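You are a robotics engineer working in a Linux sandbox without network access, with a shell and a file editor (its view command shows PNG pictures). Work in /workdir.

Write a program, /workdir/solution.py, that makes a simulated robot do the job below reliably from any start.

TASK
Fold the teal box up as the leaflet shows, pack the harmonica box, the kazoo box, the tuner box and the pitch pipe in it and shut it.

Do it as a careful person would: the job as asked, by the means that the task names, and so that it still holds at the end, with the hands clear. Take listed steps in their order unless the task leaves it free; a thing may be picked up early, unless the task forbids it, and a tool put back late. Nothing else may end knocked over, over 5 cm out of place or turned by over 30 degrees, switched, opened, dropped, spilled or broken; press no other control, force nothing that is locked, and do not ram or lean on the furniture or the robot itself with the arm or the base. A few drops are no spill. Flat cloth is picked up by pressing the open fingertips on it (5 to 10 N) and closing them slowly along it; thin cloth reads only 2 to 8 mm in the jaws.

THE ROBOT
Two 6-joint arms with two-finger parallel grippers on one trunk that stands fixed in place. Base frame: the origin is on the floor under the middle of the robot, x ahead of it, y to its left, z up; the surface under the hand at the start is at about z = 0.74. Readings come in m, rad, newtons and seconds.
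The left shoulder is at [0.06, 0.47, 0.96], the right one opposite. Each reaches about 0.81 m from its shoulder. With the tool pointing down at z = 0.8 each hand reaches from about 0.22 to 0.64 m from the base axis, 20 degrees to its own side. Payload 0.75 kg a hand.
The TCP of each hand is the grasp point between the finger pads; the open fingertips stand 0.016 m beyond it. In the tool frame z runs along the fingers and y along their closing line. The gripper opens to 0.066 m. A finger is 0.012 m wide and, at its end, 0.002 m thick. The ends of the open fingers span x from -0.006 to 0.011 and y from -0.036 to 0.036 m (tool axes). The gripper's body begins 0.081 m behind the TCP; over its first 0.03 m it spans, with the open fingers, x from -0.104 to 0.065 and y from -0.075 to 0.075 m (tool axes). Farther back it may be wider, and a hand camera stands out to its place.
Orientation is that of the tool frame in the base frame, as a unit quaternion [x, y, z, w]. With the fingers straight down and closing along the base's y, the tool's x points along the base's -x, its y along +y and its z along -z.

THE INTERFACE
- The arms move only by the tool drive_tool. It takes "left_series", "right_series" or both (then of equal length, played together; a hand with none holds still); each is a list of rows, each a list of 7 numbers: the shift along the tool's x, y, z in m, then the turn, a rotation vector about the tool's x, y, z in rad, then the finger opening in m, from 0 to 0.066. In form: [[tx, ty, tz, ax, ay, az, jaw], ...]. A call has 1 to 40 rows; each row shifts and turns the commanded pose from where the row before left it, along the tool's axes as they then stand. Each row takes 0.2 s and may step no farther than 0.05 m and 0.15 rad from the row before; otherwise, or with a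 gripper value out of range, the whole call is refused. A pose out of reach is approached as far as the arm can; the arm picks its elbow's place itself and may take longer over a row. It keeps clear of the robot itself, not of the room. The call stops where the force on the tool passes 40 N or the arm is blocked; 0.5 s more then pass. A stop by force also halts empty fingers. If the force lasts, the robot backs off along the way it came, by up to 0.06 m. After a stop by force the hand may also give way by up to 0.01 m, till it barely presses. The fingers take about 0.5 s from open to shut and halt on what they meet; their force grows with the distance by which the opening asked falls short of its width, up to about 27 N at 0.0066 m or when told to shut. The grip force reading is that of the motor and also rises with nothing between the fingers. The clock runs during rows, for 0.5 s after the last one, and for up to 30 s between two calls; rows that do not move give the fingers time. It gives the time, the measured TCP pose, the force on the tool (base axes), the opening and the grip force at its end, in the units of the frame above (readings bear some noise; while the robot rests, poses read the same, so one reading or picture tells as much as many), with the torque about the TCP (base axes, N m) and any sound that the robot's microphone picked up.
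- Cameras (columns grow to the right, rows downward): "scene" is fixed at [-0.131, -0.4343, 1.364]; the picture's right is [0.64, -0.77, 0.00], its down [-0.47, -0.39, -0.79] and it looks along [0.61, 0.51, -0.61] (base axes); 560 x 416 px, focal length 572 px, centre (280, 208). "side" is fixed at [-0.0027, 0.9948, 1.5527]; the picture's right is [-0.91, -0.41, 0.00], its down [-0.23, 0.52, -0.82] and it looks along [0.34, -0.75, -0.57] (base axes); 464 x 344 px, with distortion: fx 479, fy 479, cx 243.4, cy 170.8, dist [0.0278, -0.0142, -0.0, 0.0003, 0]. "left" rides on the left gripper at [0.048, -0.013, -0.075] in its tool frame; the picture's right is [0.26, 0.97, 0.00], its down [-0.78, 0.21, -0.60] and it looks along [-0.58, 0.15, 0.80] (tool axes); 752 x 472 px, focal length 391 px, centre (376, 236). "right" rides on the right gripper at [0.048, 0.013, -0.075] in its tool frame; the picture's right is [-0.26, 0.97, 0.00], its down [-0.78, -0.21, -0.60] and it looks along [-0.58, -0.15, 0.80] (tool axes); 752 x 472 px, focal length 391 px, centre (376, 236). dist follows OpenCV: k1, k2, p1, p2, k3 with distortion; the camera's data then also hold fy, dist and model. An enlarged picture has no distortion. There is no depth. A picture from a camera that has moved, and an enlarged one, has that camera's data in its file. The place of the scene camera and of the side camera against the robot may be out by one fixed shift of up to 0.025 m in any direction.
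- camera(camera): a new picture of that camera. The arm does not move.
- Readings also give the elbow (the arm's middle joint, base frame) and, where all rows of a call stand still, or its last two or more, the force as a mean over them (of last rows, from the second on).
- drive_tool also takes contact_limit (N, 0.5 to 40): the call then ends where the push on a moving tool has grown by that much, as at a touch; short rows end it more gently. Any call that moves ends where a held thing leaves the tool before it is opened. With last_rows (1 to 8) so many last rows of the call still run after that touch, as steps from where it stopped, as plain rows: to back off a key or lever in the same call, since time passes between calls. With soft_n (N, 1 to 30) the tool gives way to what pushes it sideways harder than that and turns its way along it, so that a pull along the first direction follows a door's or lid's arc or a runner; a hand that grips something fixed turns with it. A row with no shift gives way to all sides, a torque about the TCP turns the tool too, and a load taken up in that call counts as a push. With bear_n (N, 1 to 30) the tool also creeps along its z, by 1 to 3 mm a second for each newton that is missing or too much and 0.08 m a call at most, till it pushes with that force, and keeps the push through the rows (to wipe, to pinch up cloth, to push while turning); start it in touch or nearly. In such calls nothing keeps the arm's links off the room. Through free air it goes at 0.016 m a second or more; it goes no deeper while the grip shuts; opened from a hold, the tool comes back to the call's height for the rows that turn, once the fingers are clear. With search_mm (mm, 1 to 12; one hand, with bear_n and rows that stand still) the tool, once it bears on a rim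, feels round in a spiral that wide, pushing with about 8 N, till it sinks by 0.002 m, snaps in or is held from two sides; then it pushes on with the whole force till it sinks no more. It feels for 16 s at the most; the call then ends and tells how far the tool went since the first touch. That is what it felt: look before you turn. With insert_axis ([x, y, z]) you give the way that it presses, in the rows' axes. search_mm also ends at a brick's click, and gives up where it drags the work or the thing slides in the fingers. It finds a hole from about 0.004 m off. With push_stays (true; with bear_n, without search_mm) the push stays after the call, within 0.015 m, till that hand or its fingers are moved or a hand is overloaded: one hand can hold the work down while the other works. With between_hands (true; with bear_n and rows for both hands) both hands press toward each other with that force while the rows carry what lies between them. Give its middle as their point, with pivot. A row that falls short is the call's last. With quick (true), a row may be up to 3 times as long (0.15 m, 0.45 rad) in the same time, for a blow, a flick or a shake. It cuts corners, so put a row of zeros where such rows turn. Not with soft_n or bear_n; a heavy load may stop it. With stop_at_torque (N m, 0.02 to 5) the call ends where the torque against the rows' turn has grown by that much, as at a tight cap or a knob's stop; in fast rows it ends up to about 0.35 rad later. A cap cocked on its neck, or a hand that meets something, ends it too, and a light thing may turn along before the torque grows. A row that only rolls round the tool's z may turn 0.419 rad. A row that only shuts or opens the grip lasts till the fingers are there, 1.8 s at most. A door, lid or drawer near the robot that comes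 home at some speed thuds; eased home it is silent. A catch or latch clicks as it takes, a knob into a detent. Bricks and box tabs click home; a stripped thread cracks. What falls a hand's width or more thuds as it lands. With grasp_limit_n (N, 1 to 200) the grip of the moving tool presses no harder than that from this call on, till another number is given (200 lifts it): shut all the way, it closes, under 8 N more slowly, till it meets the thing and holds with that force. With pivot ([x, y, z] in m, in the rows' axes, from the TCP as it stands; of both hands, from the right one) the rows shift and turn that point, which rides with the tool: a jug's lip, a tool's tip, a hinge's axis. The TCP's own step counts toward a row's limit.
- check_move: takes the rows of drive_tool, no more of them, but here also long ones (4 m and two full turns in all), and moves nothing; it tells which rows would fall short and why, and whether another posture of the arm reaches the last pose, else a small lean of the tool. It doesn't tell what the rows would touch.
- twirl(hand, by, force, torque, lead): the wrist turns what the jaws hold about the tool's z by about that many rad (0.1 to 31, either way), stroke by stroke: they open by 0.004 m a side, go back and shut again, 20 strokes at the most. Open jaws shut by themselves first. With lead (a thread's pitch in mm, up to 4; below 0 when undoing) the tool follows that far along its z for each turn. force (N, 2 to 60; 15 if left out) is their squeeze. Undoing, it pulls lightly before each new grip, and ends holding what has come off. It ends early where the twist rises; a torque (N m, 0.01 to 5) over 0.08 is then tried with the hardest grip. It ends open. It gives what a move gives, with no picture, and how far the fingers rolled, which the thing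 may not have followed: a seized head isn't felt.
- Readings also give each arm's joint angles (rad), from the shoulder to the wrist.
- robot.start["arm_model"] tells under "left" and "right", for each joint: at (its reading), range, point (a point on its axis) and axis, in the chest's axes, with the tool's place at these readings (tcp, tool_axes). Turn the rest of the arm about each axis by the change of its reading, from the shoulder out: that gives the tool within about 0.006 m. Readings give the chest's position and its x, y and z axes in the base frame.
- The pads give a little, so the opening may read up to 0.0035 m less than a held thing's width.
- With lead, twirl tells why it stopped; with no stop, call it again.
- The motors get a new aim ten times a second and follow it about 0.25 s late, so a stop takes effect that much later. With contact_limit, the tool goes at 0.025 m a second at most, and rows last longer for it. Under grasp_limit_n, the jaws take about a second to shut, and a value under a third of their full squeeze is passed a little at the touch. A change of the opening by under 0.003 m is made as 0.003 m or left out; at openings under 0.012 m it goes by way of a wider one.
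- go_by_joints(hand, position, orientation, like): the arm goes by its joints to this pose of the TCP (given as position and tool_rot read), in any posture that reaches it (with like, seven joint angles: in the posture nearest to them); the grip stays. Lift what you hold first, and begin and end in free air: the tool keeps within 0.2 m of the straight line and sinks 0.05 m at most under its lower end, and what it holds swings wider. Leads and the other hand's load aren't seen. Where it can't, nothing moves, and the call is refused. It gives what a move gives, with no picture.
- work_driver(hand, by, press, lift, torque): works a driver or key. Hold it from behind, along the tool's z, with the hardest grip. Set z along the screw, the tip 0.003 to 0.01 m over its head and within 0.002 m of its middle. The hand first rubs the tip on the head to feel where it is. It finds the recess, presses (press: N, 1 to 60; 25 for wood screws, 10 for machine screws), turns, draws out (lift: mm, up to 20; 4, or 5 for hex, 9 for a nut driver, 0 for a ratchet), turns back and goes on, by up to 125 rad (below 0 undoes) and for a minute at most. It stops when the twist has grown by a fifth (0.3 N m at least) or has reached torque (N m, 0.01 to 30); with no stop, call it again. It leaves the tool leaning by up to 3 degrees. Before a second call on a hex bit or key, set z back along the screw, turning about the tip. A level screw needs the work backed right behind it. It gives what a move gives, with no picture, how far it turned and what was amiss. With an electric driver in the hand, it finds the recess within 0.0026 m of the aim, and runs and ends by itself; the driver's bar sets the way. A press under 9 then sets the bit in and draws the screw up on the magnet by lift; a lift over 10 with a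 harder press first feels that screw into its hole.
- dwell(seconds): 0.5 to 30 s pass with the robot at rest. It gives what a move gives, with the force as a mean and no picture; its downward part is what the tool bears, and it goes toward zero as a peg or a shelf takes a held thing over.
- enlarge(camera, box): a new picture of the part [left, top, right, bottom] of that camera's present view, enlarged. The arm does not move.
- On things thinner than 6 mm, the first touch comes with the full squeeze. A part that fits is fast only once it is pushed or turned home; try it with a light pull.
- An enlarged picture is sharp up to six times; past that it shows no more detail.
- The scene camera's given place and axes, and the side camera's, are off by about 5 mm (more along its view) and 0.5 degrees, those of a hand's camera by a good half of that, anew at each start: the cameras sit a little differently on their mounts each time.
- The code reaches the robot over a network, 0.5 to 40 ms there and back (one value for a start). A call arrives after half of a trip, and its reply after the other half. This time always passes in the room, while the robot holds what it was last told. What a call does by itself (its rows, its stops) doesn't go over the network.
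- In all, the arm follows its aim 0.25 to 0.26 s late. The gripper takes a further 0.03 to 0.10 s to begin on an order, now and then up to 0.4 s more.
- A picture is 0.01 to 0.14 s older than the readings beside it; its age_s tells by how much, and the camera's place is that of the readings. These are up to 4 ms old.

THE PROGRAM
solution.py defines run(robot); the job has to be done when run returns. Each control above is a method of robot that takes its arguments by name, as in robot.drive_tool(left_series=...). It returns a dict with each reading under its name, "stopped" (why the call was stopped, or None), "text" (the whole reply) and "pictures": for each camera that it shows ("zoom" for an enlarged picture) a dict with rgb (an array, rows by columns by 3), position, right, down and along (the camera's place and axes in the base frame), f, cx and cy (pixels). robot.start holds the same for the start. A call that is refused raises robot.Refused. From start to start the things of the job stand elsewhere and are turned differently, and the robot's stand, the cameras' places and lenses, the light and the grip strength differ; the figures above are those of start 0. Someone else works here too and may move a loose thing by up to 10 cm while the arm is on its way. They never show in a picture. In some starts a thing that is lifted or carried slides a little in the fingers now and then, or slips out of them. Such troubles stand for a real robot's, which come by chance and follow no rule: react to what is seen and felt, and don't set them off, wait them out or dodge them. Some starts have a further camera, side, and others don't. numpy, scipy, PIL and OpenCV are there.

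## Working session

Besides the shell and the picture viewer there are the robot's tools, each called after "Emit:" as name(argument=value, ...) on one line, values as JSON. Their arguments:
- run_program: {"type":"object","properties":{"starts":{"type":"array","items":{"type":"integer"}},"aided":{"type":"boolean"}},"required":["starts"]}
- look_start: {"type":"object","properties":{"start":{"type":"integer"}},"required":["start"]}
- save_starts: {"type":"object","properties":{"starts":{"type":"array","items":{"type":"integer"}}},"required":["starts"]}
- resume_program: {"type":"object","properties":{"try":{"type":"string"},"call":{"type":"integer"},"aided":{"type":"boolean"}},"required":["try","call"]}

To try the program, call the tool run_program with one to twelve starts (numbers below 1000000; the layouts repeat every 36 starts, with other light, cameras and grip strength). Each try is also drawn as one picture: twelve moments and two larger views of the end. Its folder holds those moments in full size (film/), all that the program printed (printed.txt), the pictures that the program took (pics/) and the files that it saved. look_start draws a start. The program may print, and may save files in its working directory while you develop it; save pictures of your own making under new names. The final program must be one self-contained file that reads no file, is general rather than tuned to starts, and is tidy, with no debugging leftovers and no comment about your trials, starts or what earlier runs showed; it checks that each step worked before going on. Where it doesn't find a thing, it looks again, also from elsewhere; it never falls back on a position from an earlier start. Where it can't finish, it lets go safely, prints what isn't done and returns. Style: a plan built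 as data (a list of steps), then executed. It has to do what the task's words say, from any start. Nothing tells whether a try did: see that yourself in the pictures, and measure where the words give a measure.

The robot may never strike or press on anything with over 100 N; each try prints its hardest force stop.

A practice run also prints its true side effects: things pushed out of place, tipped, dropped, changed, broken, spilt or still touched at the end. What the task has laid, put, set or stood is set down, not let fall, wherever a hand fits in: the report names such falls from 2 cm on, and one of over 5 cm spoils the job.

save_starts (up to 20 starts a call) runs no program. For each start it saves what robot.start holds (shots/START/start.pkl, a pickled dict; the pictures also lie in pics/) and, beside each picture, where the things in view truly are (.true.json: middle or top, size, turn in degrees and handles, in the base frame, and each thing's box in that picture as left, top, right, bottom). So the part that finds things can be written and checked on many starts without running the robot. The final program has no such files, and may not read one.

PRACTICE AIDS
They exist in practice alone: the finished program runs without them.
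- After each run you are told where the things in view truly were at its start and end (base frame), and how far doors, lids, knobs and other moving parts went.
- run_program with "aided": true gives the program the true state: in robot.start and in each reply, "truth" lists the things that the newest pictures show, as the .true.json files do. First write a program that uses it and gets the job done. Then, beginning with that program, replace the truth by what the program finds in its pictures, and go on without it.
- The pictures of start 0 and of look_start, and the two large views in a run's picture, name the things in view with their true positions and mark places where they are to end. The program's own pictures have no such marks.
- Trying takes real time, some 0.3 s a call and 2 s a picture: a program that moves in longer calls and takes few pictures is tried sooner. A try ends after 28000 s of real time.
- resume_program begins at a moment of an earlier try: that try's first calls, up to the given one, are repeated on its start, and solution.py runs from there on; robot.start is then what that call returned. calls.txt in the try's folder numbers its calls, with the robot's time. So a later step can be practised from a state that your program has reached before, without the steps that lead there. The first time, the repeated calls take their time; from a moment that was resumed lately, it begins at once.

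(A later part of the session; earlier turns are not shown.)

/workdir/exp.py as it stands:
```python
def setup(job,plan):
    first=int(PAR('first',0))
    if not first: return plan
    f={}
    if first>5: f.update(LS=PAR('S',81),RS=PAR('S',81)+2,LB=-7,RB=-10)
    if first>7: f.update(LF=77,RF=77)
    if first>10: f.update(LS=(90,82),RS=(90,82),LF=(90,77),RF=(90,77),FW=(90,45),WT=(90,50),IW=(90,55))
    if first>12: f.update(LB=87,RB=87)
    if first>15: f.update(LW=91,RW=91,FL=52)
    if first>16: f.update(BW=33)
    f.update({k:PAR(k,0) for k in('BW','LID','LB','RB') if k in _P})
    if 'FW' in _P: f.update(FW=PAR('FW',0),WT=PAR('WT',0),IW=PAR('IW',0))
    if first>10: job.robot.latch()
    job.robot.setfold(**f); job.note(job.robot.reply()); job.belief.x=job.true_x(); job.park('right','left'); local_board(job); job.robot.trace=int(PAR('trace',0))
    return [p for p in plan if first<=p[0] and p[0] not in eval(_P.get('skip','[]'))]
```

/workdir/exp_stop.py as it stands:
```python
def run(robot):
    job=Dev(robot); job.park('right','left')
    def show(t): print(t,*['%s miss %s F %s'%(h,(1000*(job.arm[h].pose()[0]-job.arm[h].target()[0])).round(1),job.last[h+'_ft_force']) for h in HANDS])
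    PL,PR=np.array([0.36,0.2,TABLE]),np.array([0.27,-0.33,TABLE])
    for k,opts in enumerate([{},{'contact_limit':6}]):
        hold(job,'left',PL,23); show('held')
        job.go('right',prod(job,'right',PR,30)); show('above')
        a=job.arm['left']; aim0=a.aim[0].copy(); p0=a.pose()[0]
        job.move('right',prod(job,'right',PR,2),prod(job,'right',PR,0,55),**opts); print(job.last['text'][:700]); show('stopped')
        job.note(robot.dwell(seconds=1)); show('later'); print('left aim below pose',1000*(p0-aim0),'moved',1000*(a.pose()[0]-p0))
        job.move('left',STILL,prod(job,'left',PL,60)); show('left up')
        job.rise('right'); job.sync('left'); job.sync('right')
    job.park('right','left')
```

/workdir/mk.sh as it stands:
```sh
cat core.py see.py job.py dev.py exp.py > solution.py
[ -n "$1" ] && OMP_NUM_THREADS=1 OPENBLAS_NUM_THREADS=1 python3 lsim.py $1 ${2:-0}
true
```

Emit:
run_program(starts=[19], aided=true)

```text
start 19: the program ran to its end; ended at 51 s after 50 calls; force stops 0; side effects: none; picture: runs/052_start19/film.png
truly, at the start (base frame, m): teal box middle [0.418, 0.203, 0.741], turned 2.0 degrees; harmonica box middle [0.392, -0.098, 0.759], turned -98.0 degrees; teal box inside top [0.418, 0.205, 0.743], turned 2.0 degrees; kazoo box middle [0.464, -0.105, 0.759], turned -95.0 degrees; tuner box middle [0.317, -0.089, 0.759], turned -101.0 degrees; pitch pipe middle [0.541, -0.114, 0.757], turned -96.0 degrees; goods board middle [0.432, -0.102, 0.744], turned -96.0 degrees; teal box front wall middle [0.421, 0.103, 0.741], turned to -0.0 degrees (shut 90.0, open 0.0); teal box left side middle [0.298, 0.2, 0.741], turned to 0.0 degrees (shut 90.0, open 0.0); teal box back wall middle [0.415, 0.304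, 0.741], turned to -0.0 degrees (shut 90.0, open 0.0); teal box wall top middle [0.422, 0.075, 0.741], turned to -0.0 degrees (shut 90.0, open 0.0); teal box right side middle [0.539, 0.207, 0.741], turned to 0.0 degrees (shut 90.0, open 0.0); teal box left front ear middle [0.301, 0.097, 0.741], turned to -0.0 degrees (shut 90.0, open 0.0); teal box left back ear middle [0.295, 0.3, 0.741], turned to 0.0 degrees (shut 90.0, open 0.0); teal box inner wall middle [0.423, 0.048, 0.741], turned to 0.0 degrees (shut 90.0, open 0.0); teal box right front ear middle [0.542, 0.105, 0.741], turned to -0.0 degrees (shut 90.0, open 0.0)
truly, at the end (base frame, m): teal box middle [0.418, 0.204, 0.741], turned 2.0 degrees; harmonica box middle [0.392, -0.098, 0.759], turned -98.0 degrees; teal box inside top [0.418, 0.206, 0.743], turned 2.0 degrees; kazoo box middle [0.464, -0.105, 0.759], turned -95.0 degrees; tuner box middle [0.317, -0.089, 0.759], turned -101.0 degrees; pitch pipe middle [0.541, -0.114, 0.757], turned -96.0 degrees; teal box left lid wing middle [0.302, 0.4, 0.742], turned to 0.0 degrees (shut 90.0, open 0.0); teal box lid middle [0.412, 0.4, 0.742], turned to -0.0 degrees (shut 90.0, open 0.0); teal box left back ear middle [0.294, 0.301, 0.742], turned to 0.1 degrees (shut 90.0, open 0.0); teal box lid flap middle [0.41, 0.491, 0.741], turned to -0.0 degrees (shut 90.0, open 0.0); goods board middle [0.432, -0.102, 0.744], turned -96.0 degrees; teal box back wall middle [0.415, 0.305, 0.742], turned to 0.0 degrees (shut 90.0, open 0.0); teal box right lid wing middle [0.522, 0.406, 0.742], turned to 0.0 degrees (shut 90.0, open 0.0); teal box left side middle [0.297, 0.201, 0.742], turned to 0.1 degrees (shut 90.0, open 0.0); recorder foot joint middle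 [0.33, 0.68, 0.762], turned -90.0 degrees; teal box right back ear middle [0.535, 0.308, 0.742], turned to 0.0 degrees (shut 90.0, open 0.0)
truly, parts that move: teal box front wall turns from 90 (shut) to 0 (open) degrees: -0 at the start, -0 to -0 on the way, 0 at the end; teal box left side turns from 90 (shut) to 0 (open) degrees: 0 at the start, 0 to 0.1 on the way, 0.1 at the end; teal box back wall turns from 90 (shut) to 0 (open) degrees: -0 at the start, -0 to 0.1 on the way, 0 at the end; teal box wall top turns from 90 (shut) to 0 (open) degrees: -0 at the start, -0 to -0 on the way, -0 at the end; teal box right side turns from 90 (shut) to 0 (open) degrees: 0 at the start, 0 to 0 on the way, 0 at the end; teal box left front ear turns from 90 (shut) to 0 (open) degrees: -0 at the start, -0 to -0 on the way, 0 at the end; teal box left back ear turns from 90 (shut) to 0 (open) degrees: 0 at the start, 0 to 0.1 on the way, 0.1 at the end; teal box inner wall turns from 90 (shut) to 0 (open) degrees: 0 at the start, 0 to 0 on the way, -0 at the end
 1.2 0.6] F [3.7, -4.3, 27.8] right miss [7.2 5.2 5.8] F [2.9, 1.9, 4.9]
clock: 19.8
left_position: [0.3611, 0.2002, 0.7599]
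left_tool_rot: [0.36, 0.933, 0.002, 0.001]
left_ft_force: [4.0, -3.1, 27.7]
left_ft_torque: [0.29, 0.17, -0.08]
left_finger_gap: 0.0
left_grip_force: 25.3
left_joint angles: [0.733, 0.546, 0.0, 1.876, -0.007, 0.721, 0.0]
left_elbow: [0.2139, 0.332, 1.1851]
right_position: [0.2597, -0.3368, 0.7454]
right_tool_rot: [-0.289, 0.957, -0.006, -0.024]
right_ft_force: [3.0, 1.9, 5.5]
right_ft_torque: [-0.1, 0.23, -0.06]
right_finger_gap: 0.0
right_grip_force: 25.7
right_joint angles: [0.586, 0.311, 0.0, 2.487, 0.007, 0.393, -0.009]
right_elbow: [0.184, -0.3879, 1.2268]
right joints allow a turn about the tool's z of: [2.967, -2.967]
chest position:
stopped left miss [-0.6  1.7  0.2] F [4.0, -3.1, 27.7] right miss [-12.4  -8.  -10.7] F [3.0, 1.9, 5.5]
later left miss [-0.6  1.7  0.2] F [2.6, -3.5, 27.4] right miss [-12.4  -8.  -10.7] F [2.1, 1.0, 4.5]
left aim below pose [ 15.51242223 -13.58009448  21.96829546] moved [-0.63196633  0.56900764 -0.39596944]
left up left miss [-0.7  2.3  1.4] F [-0.5, 0.0, -8.2] right miss [-13.2  -8.5 -10.9] F [1.5, 1.9, 4.8]
held left miss [-0.5  0.4 -1.2] F [5.9, -5.7, 27.4] right miss [-0.9 -0.6 -0.9] F [0.1, -0.2, 3.1]
above left miss [-0.2  0.1 -0.4] F [4.9, -4.6, 27.6] right miss [ 1.  -0.5  1.3] F [2.4, 1.0, 4.8]
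clock: 37.4
left_position: [0.3616, 0.1988, 0.7601]
left_tool_rot: [0.357, 0.934, 0.0, 0.001]
left_ft_force: [4.6, -4.1, 27.8]
left_ft_torque: [0.34, 0.26, -0.02]
left_finger_gap: 0.0
left_grip_force: 26.0
left_joint angles: [0.733, 0.548, 0.0, 1.871, -0.002, 0.721, 0.003]
left_elbow: [0.2141, 0.3309, 1.1851]
right_position: [0.2548, -0.3411, 0.7413]
right_tool_rot: [-0.287, 0.957, -0.01, -0.032]
right_ft_force: [2.1, 0.4, 3.1]
right_ft_torque: [0.09, -0.18, 0.05]
right_finger_gap: 0.0
right_grip_force: 26.1
right_joint angles: [0.586, 0.323, 0.0, 2.496, -0.005, 0.389, 0.007]
right_elbow: [0.186, -0.3859, 1.2259]
right joints allow a turn about the tool's z of: [2.967, -2.967]
chest position
stopped left miss [ 0.3  0.1 -0.4] F [4.6, -4.1, 27.8] right miss [-17.  -12.2 -14.4] F [2.1, 0.4, 3.1]
later left miss [ 0.3  0.1 -0.4] F [3.5, -3.9, 26.8] right miss [-17.  -12.2 -14.4] F [1.9, 0.1, 2.6]
left aim below pose [10.54632617 -9.04196269 15.02578247] moved [ 0.47345426 -0.07160746  0.0005711 ]
left up left miss [ 1.2 -1.1  0.6] F [-1.5, 0.5, -8.5] right miss [-18.1 -12.9 -15. ] F [0.4, 0.2, 2.7]
```

```bash
cd /workdir && sed -i "s/np.array(\[0.36,0.2,TABLE\]),np.array(\[0.27,-0.33,TABLE\])/np.array([0.40,0.27,TABLE]),np.array([0.42,0.03,TABLE])/; s/print(job.last\['text'\]\[:700\])/print(job.last['stopped'])/" exp_stop.py && cat core.py see.py job.py dev.py exp_stop.py > solution.py
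```

```text
(no output)
```

Emit:
run_program(starts=[19], aided=true)

```text
start 19: the program ran to its end; ended at 50 s after 50 calls; force stops 1, the hardest at 40 N; side effects: none; picture: runs/053_start19/film.png
truly, at the start (base frame, m): teal box middle [0.418, 0.203, 0.741], turned 2.0 degrees; harmonica box middle [0.392, -0.098, 0.759], turned -98.0 degrees; teal box inside top [0.418, 0.205, 0.743], turned 2.0 degrees; kazoo box middle [0.464, -0.105, 0.759], turned -95.0 degrees; tuner box middle [0.317, -0.089, 0.759], turned -101.0 degrees; pitch pipe middle [0.541, -0.114, 0.757], turned -96.0 degrees; goods board middle [0.432, -0.102, 0.744], turned -96.0 degrees; teal box front wall middle [0.421, 0.103, 0.741], turned to -0.0 degrees (shut 90.0, open 0.0); teal box left side middle [0.298, 0.2, 0.741], turned to 0.0 degrees (shut 90.0, open 0.0); teal box back wall middle [0.415, 0.304, 0.741], turned to -0.0 degrees (shut 90.0, open 0.0); teal box wall top middle [0.422, 0.075, 0.741], turned to -0.0 degrees (shut 90.0, open 0.0); teal box right side middle [0.539, 0.207, 0.741], turned to 0.0 degrees (shut 90.0, open 0.0); teal box left front ear middle [0.301, 0.097, 0.741], turned to -0.0 degrees (shut 90.0, open 0.0); teal box left back ear middle [0.295, 0.3, 0.741], turned to 0.0 degrees (shut 90.0, open 0.0); teal box inner wall middle [0.423, 0.048, 0.741], turned to 0.0 degrees (shut 90.0, open 0.0); teal box right front ear middle [0.542, 0.105, 0.741], turned to -0.0 degrees (shut 90.0, open 0.0)
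truly, at the end (base frame, m): teal box middle [0.418, 0.201, 0.742], turned 1.0 degrees; harmonica box middle [0.392, -0.098, 0.759], turned -98.0 degrees; teal box inside top [0.418, 0.203, 0.743], turned 1.0 degrees; kazoo box middle [0.464, -0.105, 0.759], turned -95.0 degrees; tuner box middle [0.317, -0.089, 0.759], turned -101.0 degrees; pitch pipe middle [0.541, -0.114, 0.757], turned -96.0 degrees; teal box left lid wing middle [0.302, 0.398, 0.742], turned to 0.0 degrees (shut 90.0, open 0.0); teal box lid middle [0.413, 0.398, 0.741], turned to 0.0 degrees (shut 90.0, open 0.0); teal box left back ear middle [0.295, 0.299, 0.742], turned to 0.1 degrees (shut 90.0, open 0.0); teal box lid flap middle [0.41, 0.489, 0.742], turned to 0.0 degrees (shut 90.0, open 0.0); goods board middle [0.432, -0.102, 0.744], turned -96.0 degrees; teal box back wall middle [0.415, 0.302, 0.741], turned to -0.0 degrees (shut 90.0, open 0.0); teal box right lid wing middle [0.523, 0.403, 0.742], turned to 0.0 degrees (shut 90.0, open 0.0); teal box left side middle [0.297, 0.198, 0.742], turned to 0.1 degrees (shut 90.0, open 0.0); recorder foot joint middle [0.33, 0.68, 0.762], turned -90.0 degrees; teal box right back ear middle [0.536, 0.305, 0.742], turned to 0.1 degrees (shut 90.0, open 0.0)
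truly, parts that move: teal box front wall turns from 90 (shut) to 0 (open) degrees: -0 at the start, -0 to -0 on the way, -0 at the end; teal box left side turns from 90 (shut) to 0 (open) degrees: 0 at the start, 0 to 0.1 on the way, 0.1 at the end; teal box back wall turns from 90 (shut) to 0 (open) degrees: -0 at the start, -0 to 0.2 on the way, -0 at the end; teal box wall top turns from 90 (shut) to 0 (open) degrees: -0 at the start, -0.1 to -0 on the way, -0 at the end; teal box right side turns from 90 (shut) to 0 (open) degrees: 0 at the start, 0 to 0.1 on the way, 0.1 at the end; teal box left front ear turns from 90 (shut) to 0 (open) degrees: -0 at the start, -0 to -0 on the way, -0 at the end; teal box left back ear turns from 90 (shut) to 0 (open) degrees: 0 at the start, 0 to 0.1 on the way, 0.1 at the end; teal box inner wall turns from 90 (shut) to 0 (open) degrees: 0 at the start, 0 to 0.1 on the way, 0 at the end
held left miss [-0.5  1.3  0.2] F [9.3, -4.9, 28.0] right miss [ 1.6 -0.1  4.6] F [5.5, 5.0, 1.0]
above left miss [-0.8  1.4 -0.2] F [7.3, -5.1, 27.7] right miss [1.9 3.6 9.8] F [-10.7, -16.5, 3.2]
stopped in row 11 (right hand): the force on the tool passed its limit at 40 N (the readings are from after the stop); the commanded pose is now the measured one
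stopped left miss [-0.4  0.5  0.6] F [-0.2, -0.9, 3.3] right miss [0. 0. 0.] F [-0.9, -1.7, 0.6]
later left miss [-0.4  0.5  0.6] F [0.1, 0.4, 2.7] right miss [ 0.3 -0.2  0. ] F [-0.1, -1.1, -0.1]
left aim below pose [ 16.21401042 -11.01715895  19.94521573] moved [ 0.43482363 -0.84417425  0.7941993 ]
left up left miss [10.9 -4.6 21.8] F [-0.7, -0.7, -6.9] right miss [ 0.4 -0.3  0. ] F [-0.4, -0.7, 0.8]
held left miss [ 0.   0.4 -0. ] F [0.9, -0.7, 31.6] right miss [-0.3 -0.4 -1.6] F [-0.3, 0.1, 3.2]
above left miss [-0.7  0.8 -0.4] F [0.7, -0.7, 30.7] right miss [-0.9 -0.3 -1.1] F [2.0, 2.7, 4.6]
stopped in row 3 (right hand): the force on the tool changed by as much as was asked; the commanded pose now lies on the row's line, as far along as the tool got
stopped left miss [-0.4  0.5  0.4] F [0.7, -0.9, 2.8] right miss [0. 0. 0.] F [5.0, 7.6, 0.1]
later left miss [-0.4  0.5  0.4] F [-0.5, -0.8, 1.6] right miss [-0.   0.5  1.2] F [4.9, 5.9, 0.7]
left aim below pose [10.92433545 -5.57583595 14.30245209] moved [ 0.28053712 -0.31446271  0.79125846]
left up left miss [13.2 -7.3 22.8] F [-0.4, 0.8, -8.3] right miss [-0.2  0.3  0.7] F [4.6, 7.2, 0.1]
```

```bash
cd /workdir && sh mk.sh && wc -l core.py see.py job.py dev.py exp.py && cat core.py
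```

```text
  276 core.py
  362 see.py
 1198 job.py
  102 dev.py
   15 exp.py
 1953 total
import re

import numpy as np
from scipy.spatial.transform import Rotation as Rot

HANDS = ('left', 'right')
UP = np.array([0.0, 0.0, 1.0])
DOWN = np.diag([-1.0, 1.0, -1.0])
OPEN = 0.066
JOINTS = [0, 1, 3, 4, 5, 6]


def turn(v):
    v = np.asarray(v, float)
    a = np.sqrt(v @ v)
    if a < 1e-12:
        return np.eye(3)
    x, y, z = v / a
    K = np.array([[0, -z, y], [z, 0, -x], [-y, x, 0]])
    return np.eye(3) + np.sin(a) * K + (1 - np.cos(a)) * K @ K


def turn_of(R):
    return Rot.from_matrix(R).as_rotvec()


def unit(v):
    v = np.asarray(v, float)
    return v / np.linalg.norm(v)


def Rx(deg):
    return turn([np.radians(deg), 0, 0])


def Ry(deg):
    return turn([0, np.radians(deg), 0])


def Rz(deg):
    return turn([0, 0, np.radians(deg)])


def halves(row):
    shift, spin = np.array(row[:3]) / 2, np.array(row[3:6]) / 2
    return [[float(x) for x in np.r_[t, spin, row[6]]] for t in (shift, turn(spin).T @ shift)]


class Unreachable(Exception):
    pass


class Arm:
    """Kinematics of one arm, and the aims that bring it to a pose in spite of its friction."""
    GIVE = np.array([6.5, 3.6, 4.2, 15, 15, 50]) / 1000
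    MAX_REACH = 0.596

    def __init__(self, name, start):
        model, chest = start['arm_model'][name], np.array(start['chest position'])
        self.name = name
        self.q0 = np.array(model['at'])[JOINTS]
        self.points = np.array(model['point'])[JOINTS] + chest
        self.axes = np.array([unit(model['axis'][j]) for j in JOINTS])
        self.limits = np.array(model['range'])[JOINTS]
        self.p0 = np.array(model['tcp']) + chest
        self.R0 = Rot.from_matrix(np.array(model['tool_axes']).T).as_matrix()
        self.shoulder = self.points[1]
        elbow = self.chain(np.array([0, self.limits[1, 1] - 0.04, 0, 0, 0, 0]))[3][2] - self.shoulder
        self.lowest_elbow = np.array([np.hypot(*elbow[:2]), elbow[2]])
        self.forearm = np.linalg.norm(self.points[4] - self.points[2])
        self.offset = np.zeros(6)
        self.q = self.q0.copy()
        self.goal = self.q0.copy()
        self.aim = self.fk(self.q0)
        self.sense = np.zeros(6)
        self.trim = np.zeros(6)
        self.push = np.zeros(3)
        self.jaw = self.jaw_sent = OPEN
        self.lost = False

    def chain(self, q):
        R, t, axes, points = np.eye(3), np.zeros(3), [], []
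        for axis, point, angle in zip(self.axes, self.points, q - self.q0):
            axes.append(R @ axis)
            points.append(R @ point + t)
            r = turn(axis * angle)
            t, R = t + R @ (point - r @ point), R @ r
        return R @ self.p0 + t, R @ self.R0, np.array(axes), np.array(points)

    def fk(self, q):
        return self.chain(q)[:2]

    def jacobian(self, q):
        p, R, axes, points = self.chain(q)
        return p, R, np.vstack([np.cross(axes, p - points).T, axes.T])

    def ik(self, p, R, q):
        if np.linalg.norm(p - 0.2 * R[:, 2] - self.shoulder) > self.MAX_REACH:
            raise Unreachable('%s arm: too far' % self.name)
        q = np.array(q, float)
        for _ in range(60):
            p1, R1, J = self.jacobian(q)
            e = np.r_[p - p1, turn_of(R @ R1.T)]
            if np.abs(e).max() < 2e-5:
                if (q < self.limits[:, 0] + 0.04).any() or (q > self.limits[:, 1] - 0.04).any():
                    raise Unreachable('%s arm: joint at its end %s' % (self.name, q.round(2)))
                return q
            d = np.linalg.solve(J.T @ J + 1e-6 * np.eye(6), J.T @ e)
            q += d * min(1, 0.3 / np.abs(d).max())
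        raise Unreachable('%s arm: no posture' % self.name)

    def slack(self, wrist):
        """How much farther than this point the wrist could go."""
        d = wrist - self.shoulder
        d, elbow = np.array([np.hypot(*d[:2]), d[2]]), self.lowest_elbow
        far = self.MAX_REACH - np.hypot(*d)
        return min(far, self.forearm - np.hypot(*(d - elbow))) if d[1] * elbow[0] < elbow[1] * d[0] else far

    def posture(self, p, R):
        """Joint angles for a pose, elbow up and wrist unflipped."""
        d = (p - 0.2 * R[:, 2] - self.shoulder)[:2]
        heading = np.arctan2(d[1], d[0])
        seed = np.array([heading, 0.4, 1.2, 0, 1.5, 0])
        twist = Rot.from_matrix(self.fk(seed)[1].T @ R).as_quat()
        seed[5] = (2 * np.arctan2(twist[2], twist[3]) * np.sign(self.axes[5] @ self.R0[:, 2]) + np.pi) % (2 * np.pi) - np.pi
        return self.ik(p, R, seed) - self.offset

    def pose(self):
        return self.fk(self.q + self.offset)

    def target(self):
        return self.fk(self.goal + self.offset)

    def lag(self, q):
        """Middle and half width of the band in which each joint comes to rest beside its aim."""
        p, R, axes, points = self.chain(q)
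        masses = [(0.8, 0.3 * points[1] + 0.7 * points[2]), (0.9, points[3]), (0.7, p - 0.11 * R[:, 2])]
        load = sum(9.81 * m * np.linalg.norm((c - self.shoulder)[:2]) for m, c in masses)
        half = 0.00205 * load
        return np.array([0, 0.004 + half, 0.008, 0, 0, 0]), np.array([0.002, half, 0.008, 0.003, 0.004, 0.0035])

    def row(self, q, jaw, push):
        """The row that takes the joints on to q while the tool pushes with the force push."""
        self.sense = np.clip(self.sense + (q - self.goal) / 0.002, -1, 1)
        self.goal, self.jaw, self.push = q, jaw, push
        middle, half = self.lag(q)
        torque = self.jacobian(q)[2][:3].T @ push
        sense = self.sense.copy()
        sense[1:3] += (np.sign(torque) - sense)[1:3] * np.clip(-push[2] / 8, 0, 1)
        aim = q - middle + half * sense + self.trim + self.GIVE * torque
        (p0, R0), (p1, R1) = self.aim, self.fk(aim)
        self.aim = p1, R1
        if abs(jaw - self.jaw_sent) >= 0.003 or jaw in (0, OPEN):
            self.jaw_sent = jaw
        return [float(x) for x in np.r_[R0.T @ (p1 - p0), turn_of(R0.T @ R1), self.jaw_sent]]


class Rig:
    def __init__(self, robot):
        self.robot = robot
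        self.arm = {h: Arm(h, robot.start) for h in HANDS}
        self.clicks = 0
        self.note(robot.start)

    def note(self, reply):
        if 'clock' in reply:
            self.last = reply
            self.clicks += sum(line.count('click') for line in reply['text'].splitlines() if line.startswith('heard'))
            for h, arm in self.arm.items():
                arm.q = np.array(reply[h + '_joint angles'])[JOINTS]
        return reply

    def sync(self, hand):
        """Go by the joints to where the hand is, which makes the commanded pose known again."""
        arm = self.arm[hand]
        p, R = arm.fk(arm.q)
        try:
            self.note(self.robot.go_by_joints(hand=hand, position=p.tolist(), orientation=Rot.from_matrix(R).as_quat().tolist(),
                                              like=np.insert(arm.q, 2, 0.0).tolist()))
        except self.robot.Refused:
            arm.goal, arm.lost = arm.q.copy(), True
            return
        arm.aim, arm.goal, arm.trim, arm.push, arm.lost = (p, R), arm.q.copy(), np.zeros(6), np.zeros(3), False

    def path(self, hand, marks, step=0.025):
        """Joint rows through marks, each (position, rotation, jaw, push); None keeps a value."""
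        arm = self.arm[hand]
        (p0, R0), jaw0, push0, q, rows = arm.target(), arm.jaw, arm.push, arm.goal, []
        for mark in marks:
            mark = tuple(mark) + (None,) * (5 - len(mark))
            p, R, jaw, push, pace = (a if m is None else m for m, a in zip(mark, (p0, R0, jaw0, push0, step)))
            p, push, w = np.asarray(p, float), np.asarray(push, float), turn_of(R @ R0.T)
            n = max(1, int(np.ceil(max(np.linalg.norm(p - p0) / pace, np.linalg.norm(w) / min(0.1 if pace < 0.03 else 0.14, pace * 10),
                                       np.linalg.norm(push - push0) / 6))))
            for k in range(n):
                swing = np.abs(arm.ik(p0 + (p - p0) * (k + 1) / n, turn(w * (k + 1) / n) @ R0, q + arm.offset) - arm.offset - q).max()
                for u in np.linspace(k, k + 1, 2 + int(swing / 0.22))[1:] / n:
                    q = arm.ik(p0 + (p - p0) * u, turn(w * u) @ R0, q + arm.offset) - arm.offset
                    rows.append((q, jaw0 + (jaw - jaw0) * u, push0 + (push - push0) * u))
            p0, R0, jaw0, push0 = p, R, jaw, push
        return rows

    def play(self, paths, holding=False, **options):
        """Send rows to the hands; gives the reason if they were stopped."""
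        n = max(len(rows) for rows in paths.values())
        done = 0
        while done < n:
            before = {h: dict(vars(self.arm[h])) for h in paths}
            series, sent = {h + '_series': [] for h in paths}, []
            while done < n and len(sent) < 39:
                rows = {h: self.arm[h].row(*way[min(done, len(way) - 1)]) for h, way in paths.items()}
                long = any(np.linalg.norm(r[:3]) > 0.049 or np.linalg.norm(r[3:6]) > 0.149 for r in rows.values())
                for h, r in rows.items():
                    series[h + '_series'] += halves(r) if long else [r]
                done += 1
                sent += [done] * (1 + long)
            verdict = self.robot.check_move(**series)['text']
            if 'short' in verdict:
                for h in paths:
                    vars(self.arm[h]).update(before[h])
                raise Unreachable(verdict)
            stopped = self.note(self.robot.drive_tool(**series, **options))['stopped']
            if stopped:
                for arm in (self.arm[h] for h in HANDS if h in paths or h + ' hand' in stopped):
                    arm.aim = arm.fk(arm.q - arm.lag(arm.q)[0])
                    arm.goal, arm.trim, arm.push, arm.lost = arm.q.copy(), np.zeros(6), np.zeros(3), True
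                row = re.search(r'in row (\d+)', stopped)
                if holding or 'held thing' not in stopped or not row:
                    return stopped
                done = sent[int(row.group(1)) - 1]

    def move(self, hand, *marks, step=0.025, **options):
        return self.play({hand: self.path(hand, marks, step)}, **options)

    def travel(self, hand, mark, slower=1, **options):
        """Go through free air, joint by joint, to a mark."""
        arm = self.arm[hand]
        if arm.lost:
            self.sync(hand)
        q0, q1 = arm.goal, arm.posture(*mark[:2])
        way = [arm.fk(q0 + (q1 - q0) * u) for u in np.linspace(0, 1, 11)]
        n = 1 + int(10 * max(max(np.linalg.norm(b[0] - a[0]) / 0.035, np.linalg.norm(turn_of(b[1] @ a[1].T)) / 0.11)
                             for a, b in zip(way, way[1:])))
        n = max(n, 1 + int(np.abs(q1 - q0)[1:3].max() / 0.06)) * slower
        floor, rows = min(way[0][0][2], way[-1][0][2]), []
        for u in np.arange(1, n + 1) / n:
            q = q0 + (q1 - q0) * u
            p, R = arm.fk(q)
            rows.append((arm.ik(np.r_[p[:2], floor], R, q) if p[2] < floor - 0.001 else q, mark[2], np.zeros(3)))
        return self.play({hand: rows}, **options)

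    def both(self, left, right, step=0.025):
        return self.play({'left': self.path('left', left, step), 'right': self.path('right', right, step)})

    def freeze(self, hand, push):
        """Leave a hand where it has got to, held there mostly by the friction of its joints."""
        arm = self.arm[hand]
        arm.goal, arm.sense, arm.trim = arm.q.copy(), np.zeros(6), np.zeros(6)
        self.play({hand: [(arm.goal, arm.jaw, -push * UP)]})

    def settle(self, hand, tolerance=0.0012, tries=4):
        """Trim the aim till the free hand stands where it was sent."""
        arm = self.arm[hand]
        goal = arm.goal.copy()
        for _ in range(tries):
            miss = arm.target()[0] - arm.pose()[0]
            if np.linalg.norm(miss) < tolerance:
                break
            d = goal - arm.q
            d[:3] = np.linalg.solve(arm.jacobian(arm.q)[2][:3, :3], miss)
            d[3:] = 0
            middle, half = arm.lag(goal)
            onward = np.where(np.abs(d) > 0.0012, np.sign(d), arm.sense)
            arm.trim = np.clip(arm.trim + np.where(onward * arm.sense > 0, 0.9, 0.6) * d, -0.02, 0.02)
            arm.sense = onward
            self.play({hand: [(goal, arm.jaw, arm.push)]})
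```

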